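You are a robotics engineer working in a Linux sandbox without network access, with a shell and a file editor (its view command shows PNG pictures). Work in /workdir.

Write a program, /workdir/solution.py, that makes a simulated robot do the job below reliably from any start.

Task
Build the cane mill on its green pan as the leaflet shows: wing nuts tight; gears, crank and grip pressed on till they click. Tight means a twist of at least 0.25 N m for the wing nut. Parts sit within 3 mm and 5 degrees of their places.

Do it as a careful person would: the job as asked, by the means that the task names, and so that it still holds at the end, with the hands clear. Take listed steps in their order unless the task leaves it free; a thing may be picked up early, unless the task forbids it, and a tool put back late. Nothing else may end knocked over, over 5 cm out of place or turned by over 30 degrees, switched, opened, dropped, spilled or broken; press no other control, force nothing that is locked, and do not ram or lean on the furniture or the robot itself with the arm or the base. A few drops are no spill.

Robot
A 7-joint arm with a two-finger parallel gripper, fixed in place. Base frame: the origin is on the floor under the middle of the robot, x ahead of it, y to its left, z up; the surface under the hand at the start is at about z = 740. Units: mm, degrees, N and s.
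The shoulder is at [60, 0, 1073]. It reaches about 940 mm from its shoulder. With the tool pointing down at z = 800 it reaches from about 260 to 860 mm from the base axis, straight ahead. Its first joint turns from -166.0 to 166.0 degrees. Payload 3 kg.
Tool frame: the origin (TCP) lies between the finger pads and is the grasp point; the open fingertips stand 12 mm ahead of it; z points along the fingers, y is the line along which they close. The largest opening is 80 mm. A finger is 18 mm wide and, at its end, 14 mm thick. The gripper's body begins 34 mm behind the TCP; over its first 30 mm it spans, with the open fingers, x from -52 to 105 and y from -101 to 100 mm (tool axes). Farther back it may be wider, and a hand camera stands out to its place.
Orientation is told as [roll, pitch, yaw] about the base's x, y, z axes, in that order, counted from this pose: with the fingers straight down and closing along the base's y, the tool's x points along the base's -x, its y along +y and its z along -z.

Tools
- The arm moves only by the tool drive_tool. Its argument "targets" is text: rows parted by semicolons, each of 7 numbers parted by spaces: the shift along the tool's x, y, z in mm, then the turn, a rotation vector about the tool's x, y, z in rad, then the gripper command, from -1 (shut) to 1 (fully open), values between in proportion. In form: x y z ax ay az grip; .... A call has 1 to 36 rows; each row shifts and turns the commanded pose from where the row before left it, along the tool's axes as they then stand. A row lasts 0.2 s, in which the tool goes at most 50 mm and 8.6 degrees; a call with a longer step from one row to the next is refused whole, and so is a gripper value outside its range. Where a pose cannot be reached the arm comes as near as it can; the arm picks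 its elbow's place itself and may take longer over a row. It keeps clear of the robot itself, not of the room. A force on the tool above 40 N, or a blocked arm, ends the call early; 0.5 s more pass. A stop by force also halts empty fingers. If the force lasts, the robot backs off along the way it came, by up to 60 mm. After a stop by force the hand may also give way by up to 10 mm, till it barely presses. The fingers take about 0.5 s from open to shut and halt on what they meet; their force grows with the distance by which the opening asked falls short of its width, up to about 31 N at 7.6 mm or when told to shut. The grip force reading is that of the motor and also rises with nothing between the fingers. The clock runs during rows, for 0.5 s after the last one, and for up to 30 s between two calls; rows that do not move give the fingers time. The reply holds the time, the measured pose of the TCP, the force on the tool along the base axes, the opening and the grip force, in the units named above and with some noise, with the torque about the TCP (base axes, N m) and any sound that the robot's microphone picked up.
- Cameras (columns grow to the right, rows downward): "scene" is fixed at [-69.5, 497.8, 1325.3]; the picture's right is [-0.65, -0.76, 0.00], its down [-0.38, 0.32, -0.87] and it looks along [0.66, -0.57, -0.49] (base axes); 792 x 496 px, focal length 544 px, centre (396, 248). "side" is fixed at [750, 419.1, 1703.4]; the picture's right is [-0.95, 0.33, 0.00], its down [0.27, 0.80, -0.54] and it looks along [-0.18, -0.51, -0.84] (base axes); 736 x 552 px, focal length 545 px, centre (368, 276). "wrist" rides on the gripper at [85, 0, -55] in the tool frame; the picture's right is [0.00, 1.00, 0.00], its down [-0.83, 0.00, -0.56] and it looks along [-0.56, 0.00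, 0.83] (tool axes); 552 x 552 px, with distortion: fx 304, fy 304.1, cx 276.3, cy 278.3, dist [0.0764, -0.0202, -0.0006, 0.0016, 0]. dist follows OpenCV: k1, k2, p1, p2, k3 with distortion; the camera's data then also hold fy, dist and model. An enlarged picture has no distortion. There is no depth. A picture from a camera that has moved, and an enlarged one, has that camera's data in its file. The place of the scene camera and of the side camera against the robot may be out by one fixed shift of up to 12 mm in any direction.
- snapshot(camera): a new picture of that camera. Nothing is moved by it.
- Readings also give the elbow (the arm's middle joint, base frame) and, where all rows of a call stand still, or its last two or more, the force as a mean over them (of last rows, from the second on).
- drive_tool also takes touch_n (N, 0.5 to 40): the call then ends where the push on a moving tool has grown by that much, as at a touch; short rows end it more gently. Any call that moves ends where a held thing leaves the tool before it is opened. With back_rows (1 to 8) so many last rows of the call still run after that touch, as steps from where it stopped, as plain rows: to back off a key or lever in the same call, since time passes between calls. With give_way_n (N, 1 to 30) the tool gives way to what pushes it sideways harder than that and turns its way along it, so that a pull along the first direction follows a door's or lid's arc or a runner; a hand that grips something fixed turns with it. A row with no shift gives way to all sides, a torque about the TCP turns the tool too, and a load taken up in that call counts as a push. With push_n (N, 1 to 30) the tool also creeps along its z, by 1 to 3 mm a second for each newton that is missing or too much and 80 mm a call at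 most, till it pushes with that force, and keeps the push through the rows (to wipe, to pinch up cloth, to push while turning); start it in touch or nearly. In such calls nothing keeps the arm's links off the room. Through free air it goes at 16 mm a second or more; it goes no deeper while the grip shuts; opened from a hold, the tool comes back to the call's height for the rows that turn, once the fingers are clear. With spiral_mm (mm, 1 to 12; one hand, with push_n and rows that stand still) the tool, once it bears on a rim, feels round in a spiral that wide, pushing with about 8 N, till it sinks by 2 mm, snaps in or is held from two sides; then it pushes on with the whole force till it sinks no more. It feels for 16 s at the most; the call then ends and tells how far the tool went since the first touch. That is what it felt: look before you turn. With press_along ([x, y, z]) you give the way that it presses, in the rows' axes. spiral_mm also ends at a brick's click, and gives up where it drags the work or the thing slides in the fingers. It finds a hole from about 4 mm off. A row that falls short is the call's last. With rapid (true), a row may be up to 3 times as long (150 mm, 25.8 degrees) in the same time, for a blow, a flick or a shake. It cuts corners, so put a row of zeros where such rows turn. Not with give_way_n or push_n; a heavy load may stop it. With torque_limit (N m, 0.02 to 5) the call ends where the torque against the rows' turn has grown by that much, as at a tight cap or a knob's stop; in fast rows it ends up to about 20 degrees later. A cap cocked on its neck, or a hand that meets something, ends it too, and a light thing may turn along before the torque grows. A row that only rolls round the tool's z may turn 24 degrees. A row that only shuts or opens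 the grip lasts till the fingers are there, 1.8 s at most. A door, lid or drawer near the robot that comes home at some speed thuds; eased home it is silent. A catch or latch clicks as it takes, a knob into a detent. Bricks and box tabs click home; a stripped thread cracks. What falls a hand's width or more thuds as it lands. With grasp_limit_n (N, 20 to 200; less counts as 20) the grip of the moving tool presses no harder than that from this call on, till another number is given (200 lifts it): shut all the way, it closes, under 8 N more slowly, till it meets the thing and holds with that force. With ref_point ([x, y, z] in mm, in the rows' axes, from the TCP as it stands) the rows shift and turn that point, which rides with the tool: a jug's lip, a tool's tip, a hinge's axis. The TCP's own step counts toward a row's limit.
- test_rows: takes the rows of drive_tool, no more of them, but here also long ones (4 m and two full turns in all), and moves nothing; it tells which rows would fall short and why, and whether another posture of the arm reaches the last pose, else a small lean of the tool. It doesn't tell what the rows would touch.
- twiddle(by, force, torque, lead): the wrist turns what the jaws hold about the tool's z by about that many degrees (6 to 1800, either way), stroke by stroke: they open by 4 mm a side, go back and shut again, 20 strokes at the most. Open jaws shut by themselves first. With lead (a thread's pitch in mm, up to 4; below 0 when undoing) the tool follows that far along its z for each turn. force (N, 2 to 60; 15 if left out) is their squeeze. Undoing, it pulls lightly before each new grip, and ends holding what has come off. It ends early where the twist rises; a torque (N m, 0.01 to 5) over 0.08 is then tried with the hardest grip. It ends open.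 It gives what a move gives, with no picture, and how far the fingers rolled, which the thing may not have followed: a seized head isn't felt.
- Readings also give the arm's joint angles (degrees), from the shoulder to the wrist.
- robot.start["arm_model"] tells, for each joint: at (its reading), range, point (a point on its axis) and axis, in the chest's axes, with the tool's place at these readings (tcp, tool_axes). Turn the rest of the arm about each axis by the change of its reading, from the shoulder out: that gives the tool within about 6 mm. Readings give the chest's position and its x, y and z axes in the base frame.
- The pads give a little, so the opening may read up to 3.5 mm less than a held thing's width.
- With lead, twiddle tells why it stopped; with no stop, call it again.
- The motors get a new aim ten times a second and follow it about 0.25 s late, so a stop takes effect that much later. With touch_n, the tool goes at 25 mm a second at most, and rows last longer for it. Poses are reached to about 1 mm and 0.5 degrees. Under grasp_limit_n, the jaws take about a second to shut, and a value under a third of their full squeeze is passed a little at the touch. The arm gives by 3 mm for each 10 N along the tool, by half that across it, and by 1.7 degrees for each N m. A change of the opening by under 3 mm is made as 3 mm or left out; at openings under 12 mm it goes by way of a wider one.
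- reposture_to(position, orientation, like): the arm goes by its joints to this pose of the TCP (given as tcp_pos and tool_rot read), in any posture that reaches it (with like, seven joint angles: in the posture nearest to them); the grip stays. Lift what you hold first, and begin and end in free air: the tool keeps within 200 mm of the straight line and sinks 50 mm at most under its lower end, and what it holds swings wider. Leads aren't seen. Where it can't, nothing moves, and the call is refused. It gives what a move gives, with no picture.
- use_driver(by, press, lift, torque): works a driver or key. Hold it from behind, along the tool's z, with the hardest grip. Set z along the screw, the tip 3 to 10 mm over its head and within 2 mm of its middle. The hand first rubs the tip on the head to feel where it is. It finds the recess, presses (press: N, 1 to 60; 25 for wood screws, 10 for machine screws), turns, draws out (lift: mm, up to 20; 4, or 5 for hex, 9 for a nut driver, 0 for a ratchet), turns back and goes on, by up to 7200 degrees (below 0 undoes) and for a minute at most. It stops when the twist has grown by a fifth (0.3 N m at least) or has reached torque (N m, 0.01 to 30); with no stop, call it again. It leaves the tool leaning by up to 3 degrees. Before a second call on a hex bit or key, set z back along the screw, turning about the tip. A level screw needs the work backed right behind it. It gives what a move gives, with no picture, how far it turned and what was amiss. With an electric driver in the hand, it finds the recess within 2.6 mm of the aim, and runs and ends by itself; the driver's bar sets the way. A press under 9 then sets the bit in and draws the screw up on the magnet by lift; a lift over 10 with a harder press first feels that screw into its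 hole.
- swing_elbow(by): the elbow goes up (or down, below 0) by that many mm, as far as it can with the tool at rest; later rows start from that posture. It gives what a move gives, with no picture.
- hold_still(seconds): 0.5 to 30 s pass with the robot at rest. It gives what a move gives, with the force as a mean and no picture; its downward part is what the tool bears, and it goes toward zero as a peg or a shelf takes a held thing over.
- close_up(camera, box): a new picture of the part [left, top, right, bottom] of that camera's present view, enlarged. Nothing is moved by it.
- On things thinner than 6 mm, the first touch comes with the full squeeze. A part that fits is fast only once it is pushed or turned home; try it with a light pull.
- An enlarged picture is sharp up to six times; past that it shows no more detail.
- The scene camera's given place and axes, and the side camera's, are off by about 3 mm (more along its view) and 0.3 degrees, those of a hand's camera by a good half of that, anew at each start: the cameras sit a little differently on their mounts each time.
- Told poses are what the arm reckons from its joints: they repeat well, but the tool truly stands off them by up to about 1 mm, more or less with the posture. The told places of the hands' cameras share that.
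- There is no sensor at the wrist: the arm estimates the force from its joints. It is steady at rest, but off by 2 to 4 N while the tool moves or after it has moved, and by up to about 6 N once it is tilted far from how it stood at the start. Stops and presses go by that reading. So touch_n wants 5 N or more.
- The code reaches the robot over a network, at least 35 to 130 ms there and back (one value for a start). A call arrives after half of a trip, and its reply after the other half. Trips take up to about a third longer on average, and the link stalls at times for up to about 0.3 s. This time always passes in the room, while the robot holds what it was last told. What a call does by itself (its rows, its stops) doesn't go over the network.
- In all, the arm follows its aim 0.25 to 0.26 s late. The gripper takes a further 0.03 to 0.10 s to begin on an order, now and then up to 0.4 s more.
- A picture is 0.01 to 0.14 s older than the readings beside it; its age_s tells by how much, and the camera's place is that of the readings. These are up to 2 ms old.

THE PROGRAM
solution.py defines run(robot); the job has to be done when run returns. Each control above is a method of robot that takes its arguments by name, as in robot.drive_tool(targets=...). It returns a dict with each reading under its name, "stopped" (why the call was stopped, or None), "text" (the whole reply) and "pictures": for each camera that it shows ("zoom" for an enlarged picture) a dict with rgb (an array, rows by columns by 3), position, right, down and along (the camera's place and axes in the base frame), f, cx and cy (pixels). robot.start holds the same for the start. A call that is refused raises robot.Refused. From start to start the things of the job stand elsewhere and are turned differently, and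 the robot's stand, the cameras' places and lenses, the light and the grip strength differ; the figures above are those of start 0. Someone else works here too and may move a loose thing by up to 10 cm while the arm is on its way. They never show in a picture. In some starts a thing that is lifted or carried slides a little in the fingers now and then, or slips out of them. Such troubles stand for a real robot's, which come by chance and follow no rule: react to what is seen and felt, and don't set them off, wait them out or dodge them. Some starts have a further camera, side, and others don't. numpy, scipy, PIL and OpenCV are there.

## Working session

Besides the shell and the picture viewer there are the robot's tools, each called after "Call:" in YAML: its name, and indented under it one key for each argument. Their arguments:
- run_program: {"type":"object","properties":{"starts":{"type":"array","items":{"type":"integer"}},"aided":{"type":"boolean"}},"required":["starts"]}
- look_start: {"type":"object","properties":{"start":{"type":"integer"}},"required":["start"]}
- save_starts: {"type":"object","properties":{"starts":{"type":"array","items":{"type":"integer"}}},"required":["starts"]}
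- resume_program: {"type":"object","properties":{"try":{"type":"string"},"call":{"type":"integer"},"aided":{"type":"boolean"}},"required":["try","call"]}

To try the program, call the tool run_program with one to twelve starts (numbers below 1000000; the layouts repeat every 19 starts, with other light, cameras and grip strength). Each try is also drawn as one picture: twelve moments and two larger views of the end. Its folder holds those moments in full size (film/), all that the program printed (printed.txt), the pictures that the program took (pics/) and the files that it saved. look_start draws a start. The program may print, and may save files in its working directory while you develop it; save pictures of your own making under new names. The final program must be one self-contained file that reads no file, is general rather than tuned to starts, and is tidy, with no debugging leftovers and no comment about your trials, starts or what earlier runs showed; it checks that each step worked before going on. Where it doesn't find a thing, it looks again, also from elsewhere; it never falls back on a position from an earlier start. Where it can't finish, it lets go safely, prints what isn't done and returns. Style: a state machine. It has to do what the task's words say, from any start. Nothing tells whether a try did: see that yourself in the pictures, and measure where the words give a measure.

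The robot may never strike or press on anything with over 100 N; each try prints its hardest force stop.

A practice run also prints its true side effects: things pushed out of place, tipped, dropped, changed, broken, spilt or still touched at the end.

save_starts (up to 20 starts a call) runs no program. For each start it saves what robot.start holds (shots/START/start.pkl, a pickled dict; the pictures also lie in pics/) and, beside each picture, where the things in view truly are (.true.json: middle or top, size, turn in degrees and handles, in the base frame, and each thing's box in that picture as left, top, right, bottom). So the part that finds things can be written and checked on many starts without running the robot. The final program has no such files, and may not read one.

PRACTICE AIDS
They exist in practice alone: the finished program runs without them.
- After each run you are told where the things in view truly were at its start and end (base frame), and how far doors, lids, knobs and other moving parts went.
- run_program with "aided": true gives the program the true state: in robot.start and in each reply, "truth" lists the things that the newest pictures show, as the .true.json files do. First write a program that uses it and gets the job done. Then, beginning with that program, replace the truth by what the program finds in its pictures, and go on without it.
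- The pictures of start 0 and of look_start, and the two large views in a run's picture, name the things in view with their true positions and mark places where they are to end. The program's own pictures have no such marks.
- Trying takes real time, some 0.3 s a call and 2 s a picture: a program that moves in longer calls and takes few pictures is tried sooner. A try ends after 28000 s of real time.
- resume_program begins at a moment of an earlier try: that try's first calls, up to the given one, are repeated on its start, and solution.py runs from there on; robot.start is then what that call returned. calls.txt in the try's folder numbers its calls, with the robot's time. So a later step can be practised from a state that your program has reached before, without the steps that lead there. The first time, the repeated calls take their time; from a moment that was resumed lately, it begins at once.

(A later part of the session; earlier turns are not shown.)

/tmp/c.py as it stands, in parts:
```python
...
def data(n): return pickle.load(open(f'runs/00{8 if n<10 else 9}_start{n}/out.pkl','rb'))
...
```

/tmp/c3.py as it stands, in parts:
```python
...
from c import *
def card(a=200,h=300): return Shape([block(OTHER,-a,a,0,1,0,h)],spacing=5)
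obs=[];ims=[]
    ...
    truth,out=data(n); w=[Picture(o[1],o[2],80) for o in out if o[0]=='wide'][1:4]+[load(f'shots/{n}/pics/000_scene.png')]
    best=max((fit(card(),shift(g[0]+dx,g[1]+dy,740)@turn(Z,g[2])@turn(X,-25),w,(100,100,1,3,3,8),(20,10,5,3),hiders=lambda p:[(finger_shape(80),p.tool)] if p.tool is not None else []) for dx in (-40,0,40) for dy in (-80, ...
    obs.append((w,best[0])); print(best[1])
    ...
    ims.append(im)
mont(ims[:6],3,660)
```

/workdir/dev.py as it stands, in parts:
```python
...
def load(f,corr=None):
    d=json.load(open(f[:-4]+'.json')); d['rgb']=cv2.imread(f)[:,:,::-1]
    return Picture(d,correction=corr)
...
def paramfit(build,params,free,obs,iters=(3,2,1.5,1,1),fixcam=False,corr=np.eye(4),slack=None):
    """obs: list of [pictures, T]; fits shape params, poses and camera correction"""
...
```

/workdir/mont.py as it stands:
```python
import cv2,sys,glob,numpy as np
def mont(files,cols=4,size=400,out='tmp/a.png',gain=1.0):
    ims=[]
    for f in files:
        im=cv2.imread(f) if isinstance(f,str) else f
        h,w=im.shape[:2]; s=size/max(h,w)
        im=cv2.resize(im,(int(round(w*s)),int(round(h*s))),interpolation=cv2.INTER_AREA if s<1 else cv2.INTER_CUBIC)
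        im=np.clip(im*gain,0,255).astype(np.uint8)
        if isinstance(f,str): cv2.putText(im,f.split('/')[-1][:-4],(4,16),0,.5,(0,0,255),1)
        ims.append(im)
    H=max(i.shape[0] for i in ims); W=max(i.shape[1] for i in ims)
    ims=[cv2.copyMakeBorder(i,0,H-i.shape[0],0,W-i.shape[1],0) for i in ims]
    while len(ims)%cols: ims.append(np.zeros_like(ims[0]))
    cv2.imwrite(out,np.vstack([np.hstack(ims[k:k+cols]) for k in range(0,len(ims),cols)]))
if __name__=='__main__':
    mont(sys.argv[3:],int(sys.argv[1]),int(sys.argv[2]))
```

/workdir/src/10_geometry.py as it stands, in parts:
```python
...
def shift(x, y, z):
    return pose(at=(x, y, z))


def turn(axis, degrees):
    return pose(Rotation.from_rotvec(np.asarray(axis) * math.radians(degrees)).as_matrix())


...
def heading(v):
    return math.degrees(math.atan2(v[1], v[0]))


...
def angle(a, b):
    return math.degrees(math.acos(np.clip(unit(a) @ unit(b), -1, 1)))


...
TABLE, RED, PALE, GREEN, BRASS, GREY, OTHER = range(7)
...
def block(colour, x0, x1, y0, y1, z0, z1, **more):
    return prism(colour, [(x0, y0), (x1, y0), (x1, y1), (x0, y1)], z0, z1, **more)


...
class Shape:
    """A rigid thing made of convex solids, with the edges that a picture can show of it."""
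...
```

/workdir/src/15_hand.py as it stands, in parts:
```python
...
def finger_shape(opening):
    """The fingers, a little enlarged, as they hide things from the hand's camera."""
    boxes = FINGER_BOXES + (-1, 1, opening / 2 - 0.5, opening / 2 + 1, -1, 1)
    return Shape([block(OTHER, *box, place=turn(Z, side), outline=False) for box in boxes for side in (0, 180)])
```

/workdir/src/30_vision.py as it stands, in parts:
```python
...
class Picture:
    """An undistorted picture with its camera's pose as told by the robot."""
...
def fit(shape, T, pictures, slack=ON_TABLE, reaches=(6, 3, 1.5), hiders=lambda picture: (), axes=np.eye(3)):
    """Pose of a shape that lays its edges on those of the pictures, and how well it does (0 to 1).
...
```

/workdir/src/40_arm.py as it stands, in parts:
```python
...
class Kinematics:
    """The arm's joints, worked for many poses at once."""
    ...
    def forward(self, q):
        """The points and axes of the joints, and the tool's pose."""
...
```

View /workdir/tmp/a.png

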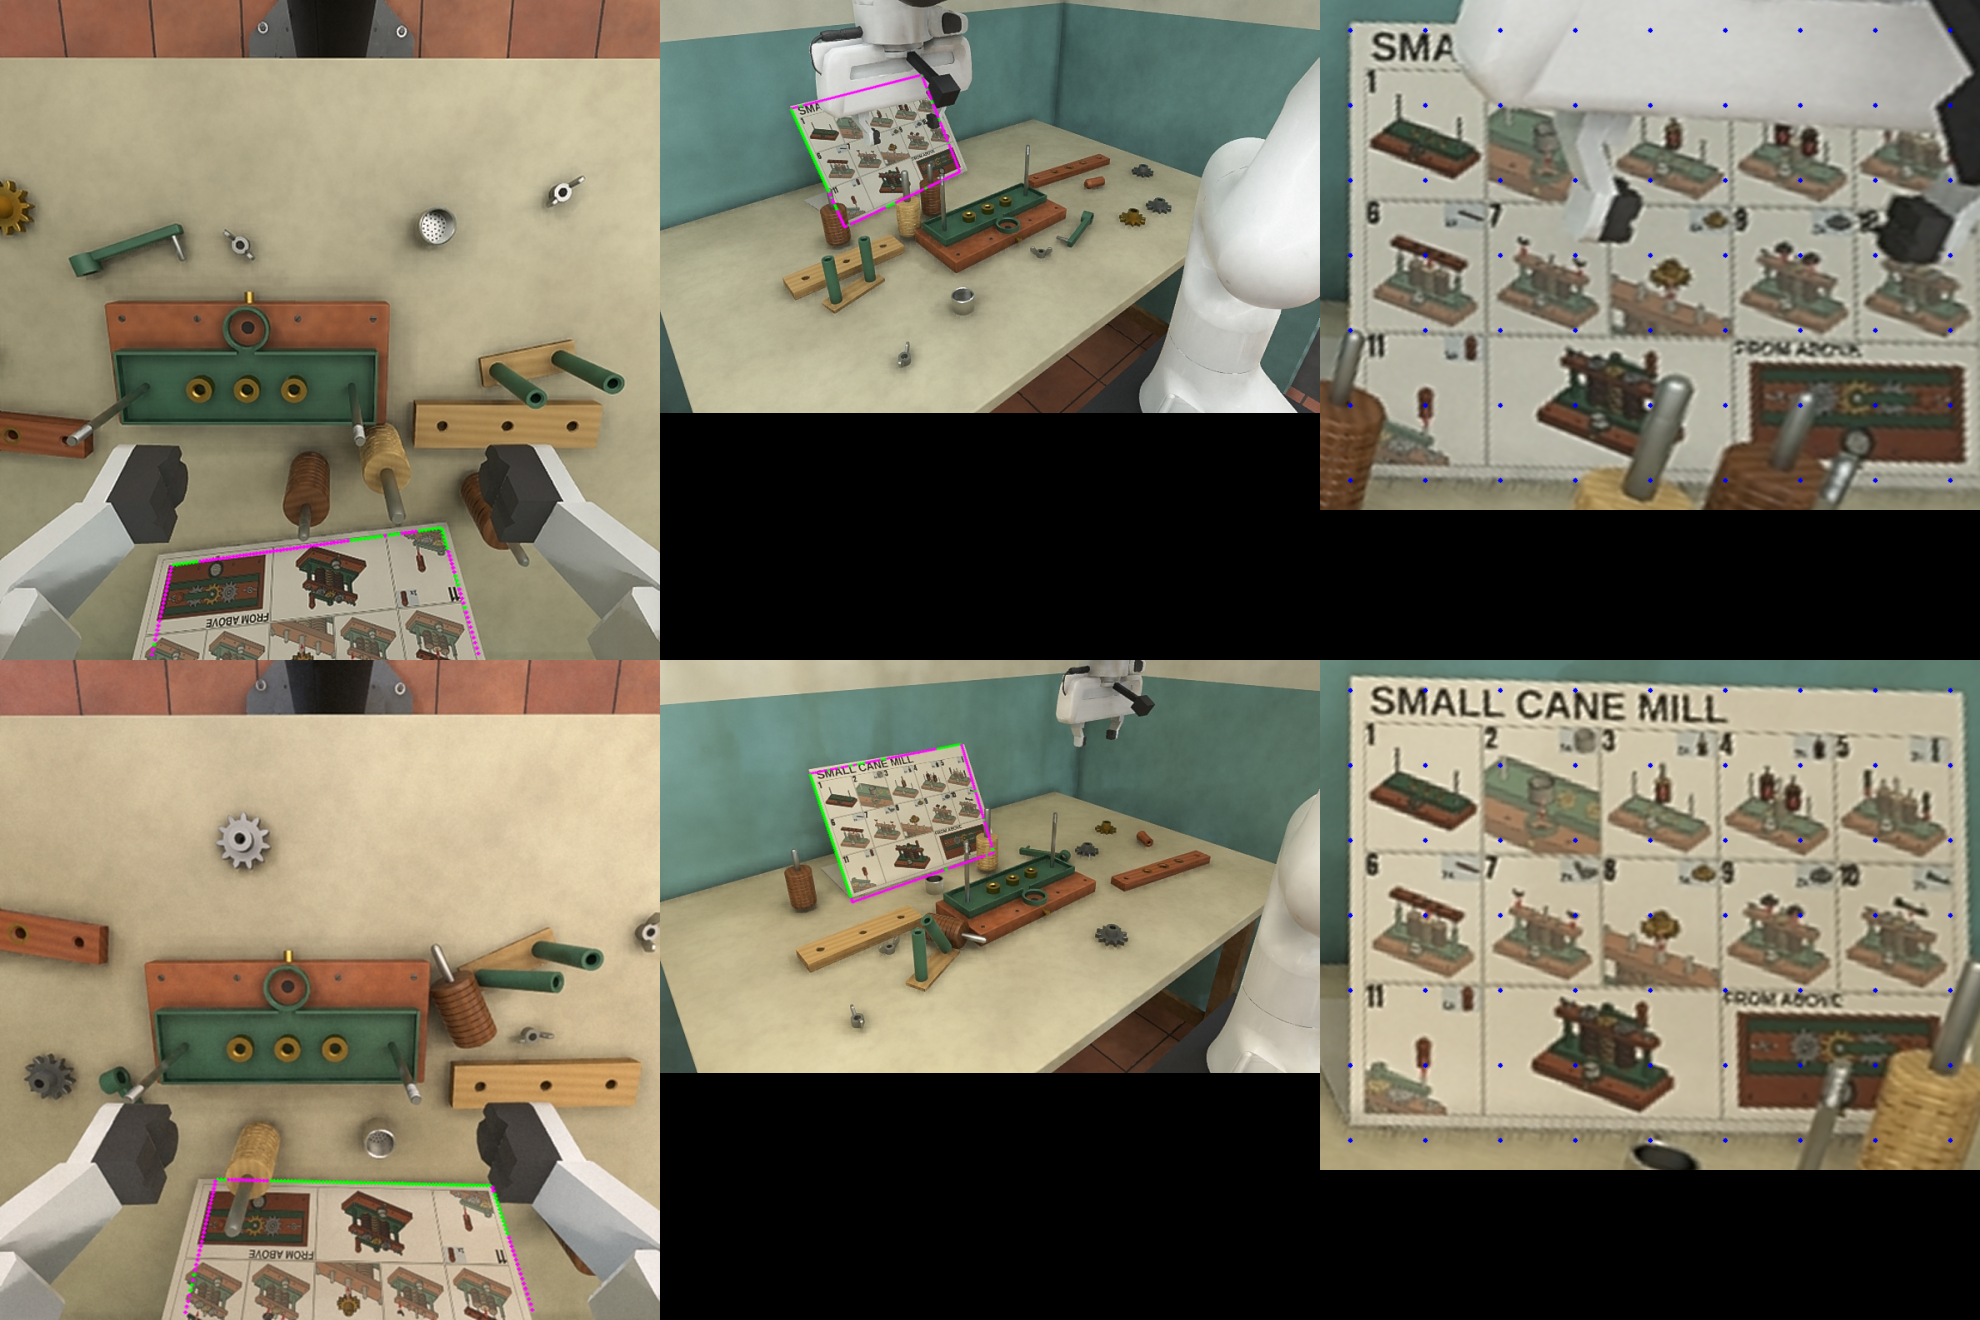

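```bash
cd /workdir; sed -i 's/a=200,h=300/a=210,h=297/g' /tmp/c3.py; sed -i 's/mont(ims\[:6\],3,660)/mont([ims[5],ims[8]],2,880)/' /tmp/c3.py; sed -i 's/(100,100,1,3,3,8),(20,10,5,3)/(100,100,1,.5,2,8),(20,10,5,3)/; s/for dx in (-40,0,40) for dy in (-80,-40,0,40,80)/for dx in (-20,0,20,40) for dy in range(-100,60,15)/' /tmp/c3.py; python3 /tmp/c3.py
```

```text
0.3549621596182135
0.5174059543841418
0.369655566390701
{'a': np.float64(210.0995055132635), 'h': np.float64(296.98803314810533)}
[877.03 -45.53 742.5 ] -81.82639488905899 28.378028909716527
[886.57  21.31 744.34] -90.198308644113 28.941230356256472
[889.23 -82.65 742.4 ] -88.18265246152127 26.547955218679057
```

View /workdir/tmp/a.png

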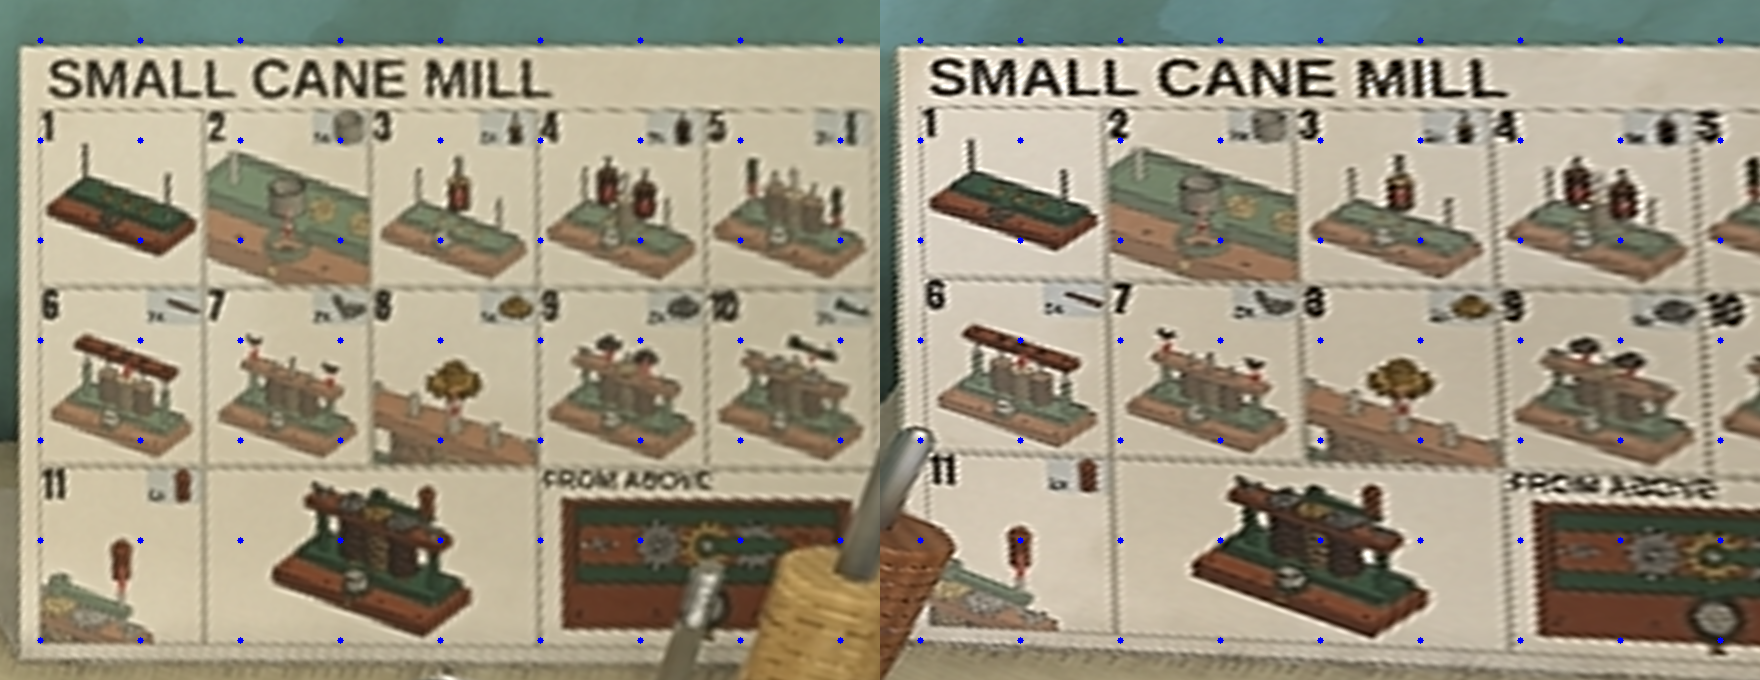

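```bash
cd /workdir; cat > /tmp/c4.py <<'E'
import sys; sys.path.insert(0,'/tmp')
from c import *
def card(a=217.5,h=307,x0=53.5,x1=199,z0=16,z1=81): return Shape([block(OTHER,-a,a,0,1,0,h),block(RED,x0,x1,-.3,0,z0,z1)],spacing=4)
obs=[];ims=[]
for n,g in ((0,(877,-52,-82)),(12,(882,14,-90)),(14,(882,-70,-88))):
    truth,out=data(n); w=[Picture(o[1],o[2],80) for o in out if o[0]=='wide'][1:4]+[load(f'shots/{n}/pics/000_scene.png')]
    best=max((fit(card(),shift(g[0]+dx,g[1]+dy,740)@turn(Z,g[2])@turn(X,-28),w,(100,100,1,2,.3,8),(10,5,3,2),hiders=lambda p:[(finger_shape(80),p.tool)] if p.tool is not None else []) for dx in (-20,-10,0,10,20) for dy in (-20,-10,0,10,20)),key=lambda a:a[1])
    obs.append((w,best[0])); print(best[1])
par,ob,_=paramfit(card,dict(a=217.5,h=307,x0=53.5,x1=199,z0=16,z1=81),['a','h','x0','x1','z0','z1'],obs,iters=(5,5,3,3,2),fixcam=True,slack=(100,100,1,8,8,8))
print({k:round(v,1) for k,v in par.items()})
for w,T in ob: print(T[:3,3],heading(T[:,0]),angle(T[:3,2],Z))
E
python3 /tmp/c4.py | grep -v topo
```

```text
0.3712665843452684
0.3891890213964475
0.27956006322984406
{'a': np.float64(218.3), 'h': np.float64(305.0), 'x0': np.float64(52.2), 'x1': np.float64(197.9), 'z0': np.float64(15.7), 'z1': np.float64(80.2)}
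[877.41 -36.32 745.48] -82.32946923323965 29.07009627574064
[873.41  18.22 740.42] -89.17172897705922 28.827622034179456
[866.54 -90.88 740.89] -88.83886109300813 27.77408527588998
```

```bash
cd /workdir; python3 - <<'E'
import pickle,numpy as np
np.set_printoptions(precision=2,suppress=True,linewidth=180)
from dev import *
for n in (0,3,16):
    s=pickle.load(open(f'shots/{n}/start.pkl','rb')); K=Kinematics(s)
    P,A,T=K.forward(np.radians([[0,0,0,90,0,90,0.]]))
    if n==0: print(P[0],A[0],T[0]); print({k:v for k,v in s['pictures']['wrist'].items() if k!='rgb'})
print([pickle.load(open(f'shots/{n}/start.pkl','rb'))['tcp_pos'] for n in range(19) if n!=5])
print([pickle.load(open(f'shots/{n}/start.pkl','rb'))['chest position'] for n in range(19) if n!=5])
E
```

```text
[[  60.      0.   1072.8 ]
 [  60.      0.   1072.8 ]
 [  60.      0.03 1388.75]
 [ 142.47    0.03 1388.79]
 [ 526.45    0.09 1471.27]
 [ 526.45    0.09 1471.27]
 [ 614.48    0.06 1364.27]] [[ 0.  0.  1.]
 [-0.  1.  0.]
 [-0.  0.  1.]
 [-0.  1. -0.]
 [ 1.  0. -0.]
 [-0.  1.  0.]
 [ 0.  0. -1.]] [[  -1.     -0.      0.    614.5 ]
 [  -0.      1.      0.      0.07]
 [  -0.      0.     -1.   1264.27]
 [   0.      0.      0.      1.  ]]
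{'position': array([ 342. ,  215.4, 1175. ]), 'right': array([0., 1., 0.]), 'down': array([ 0.83, -0.  ,  0.56]), 'along': array([ 0.56,  0.  , -0.83]), 'f': 304.0, 'cx': 276.3, 'cy': 278.3, 'fy': 304.1, 'dist': array([ 0.08, -0.02, -0.  ,  0.  ,  0.  ]), 'model': 'radial', 'age_s': 0.086}
[[427.2, 215.9, 1119.3], [440.3, -7.0, 1089.7], [188.2, 372.1, 1106.2], [339.9, 346.2, 1132.0], [437.4, 189.0, 1079.9], [428.0, 315.2, 1148.5], [356.6, 148.2, 1072.8], [372.2, 311.0, 1083.6], [357.3, 431.3, 1071.2], [453.8, 5.0, 1165.8], [468.3, -226.9, 1148.2], [532.9, -167.6, 1102.3], [450.7, -107.3, 1059.8], [462.0, -148.5, 1071.2], [385.5, -101.1, 1129.6], [243.1, 420.0, 1166.4], [382.0, -187.5, 1163.7], [348.8, 146.1, 1072.2]]
[[0.0, 0.0, 1072.8], [0.1, 0.1, 1073.1], [0.1, -0.1, 1073.1], [0.1, -0.0, 1073.2], [0.0, 0.0, 1073.2], [0.1, 0.1, 1073.1], [-0.1, 0.1, 1073.0], [0.0, 0.0, 1073.0], [0.0, 0.0, 1073.0], [-0.2, -0.1, 1073.1], [0.1, -0.0, 1072.9], [-0.1, 0.0, 1073.0], [0.1, 0.0, 1073.1], [-0.2, -0.0, 1073.1], [-0.0, 0.1, 1073.0], [0.1, -0.0, 1073.0], [-0.0, 0.0, 1072.9], [-0.0, -0.2, 1072.8]]
```

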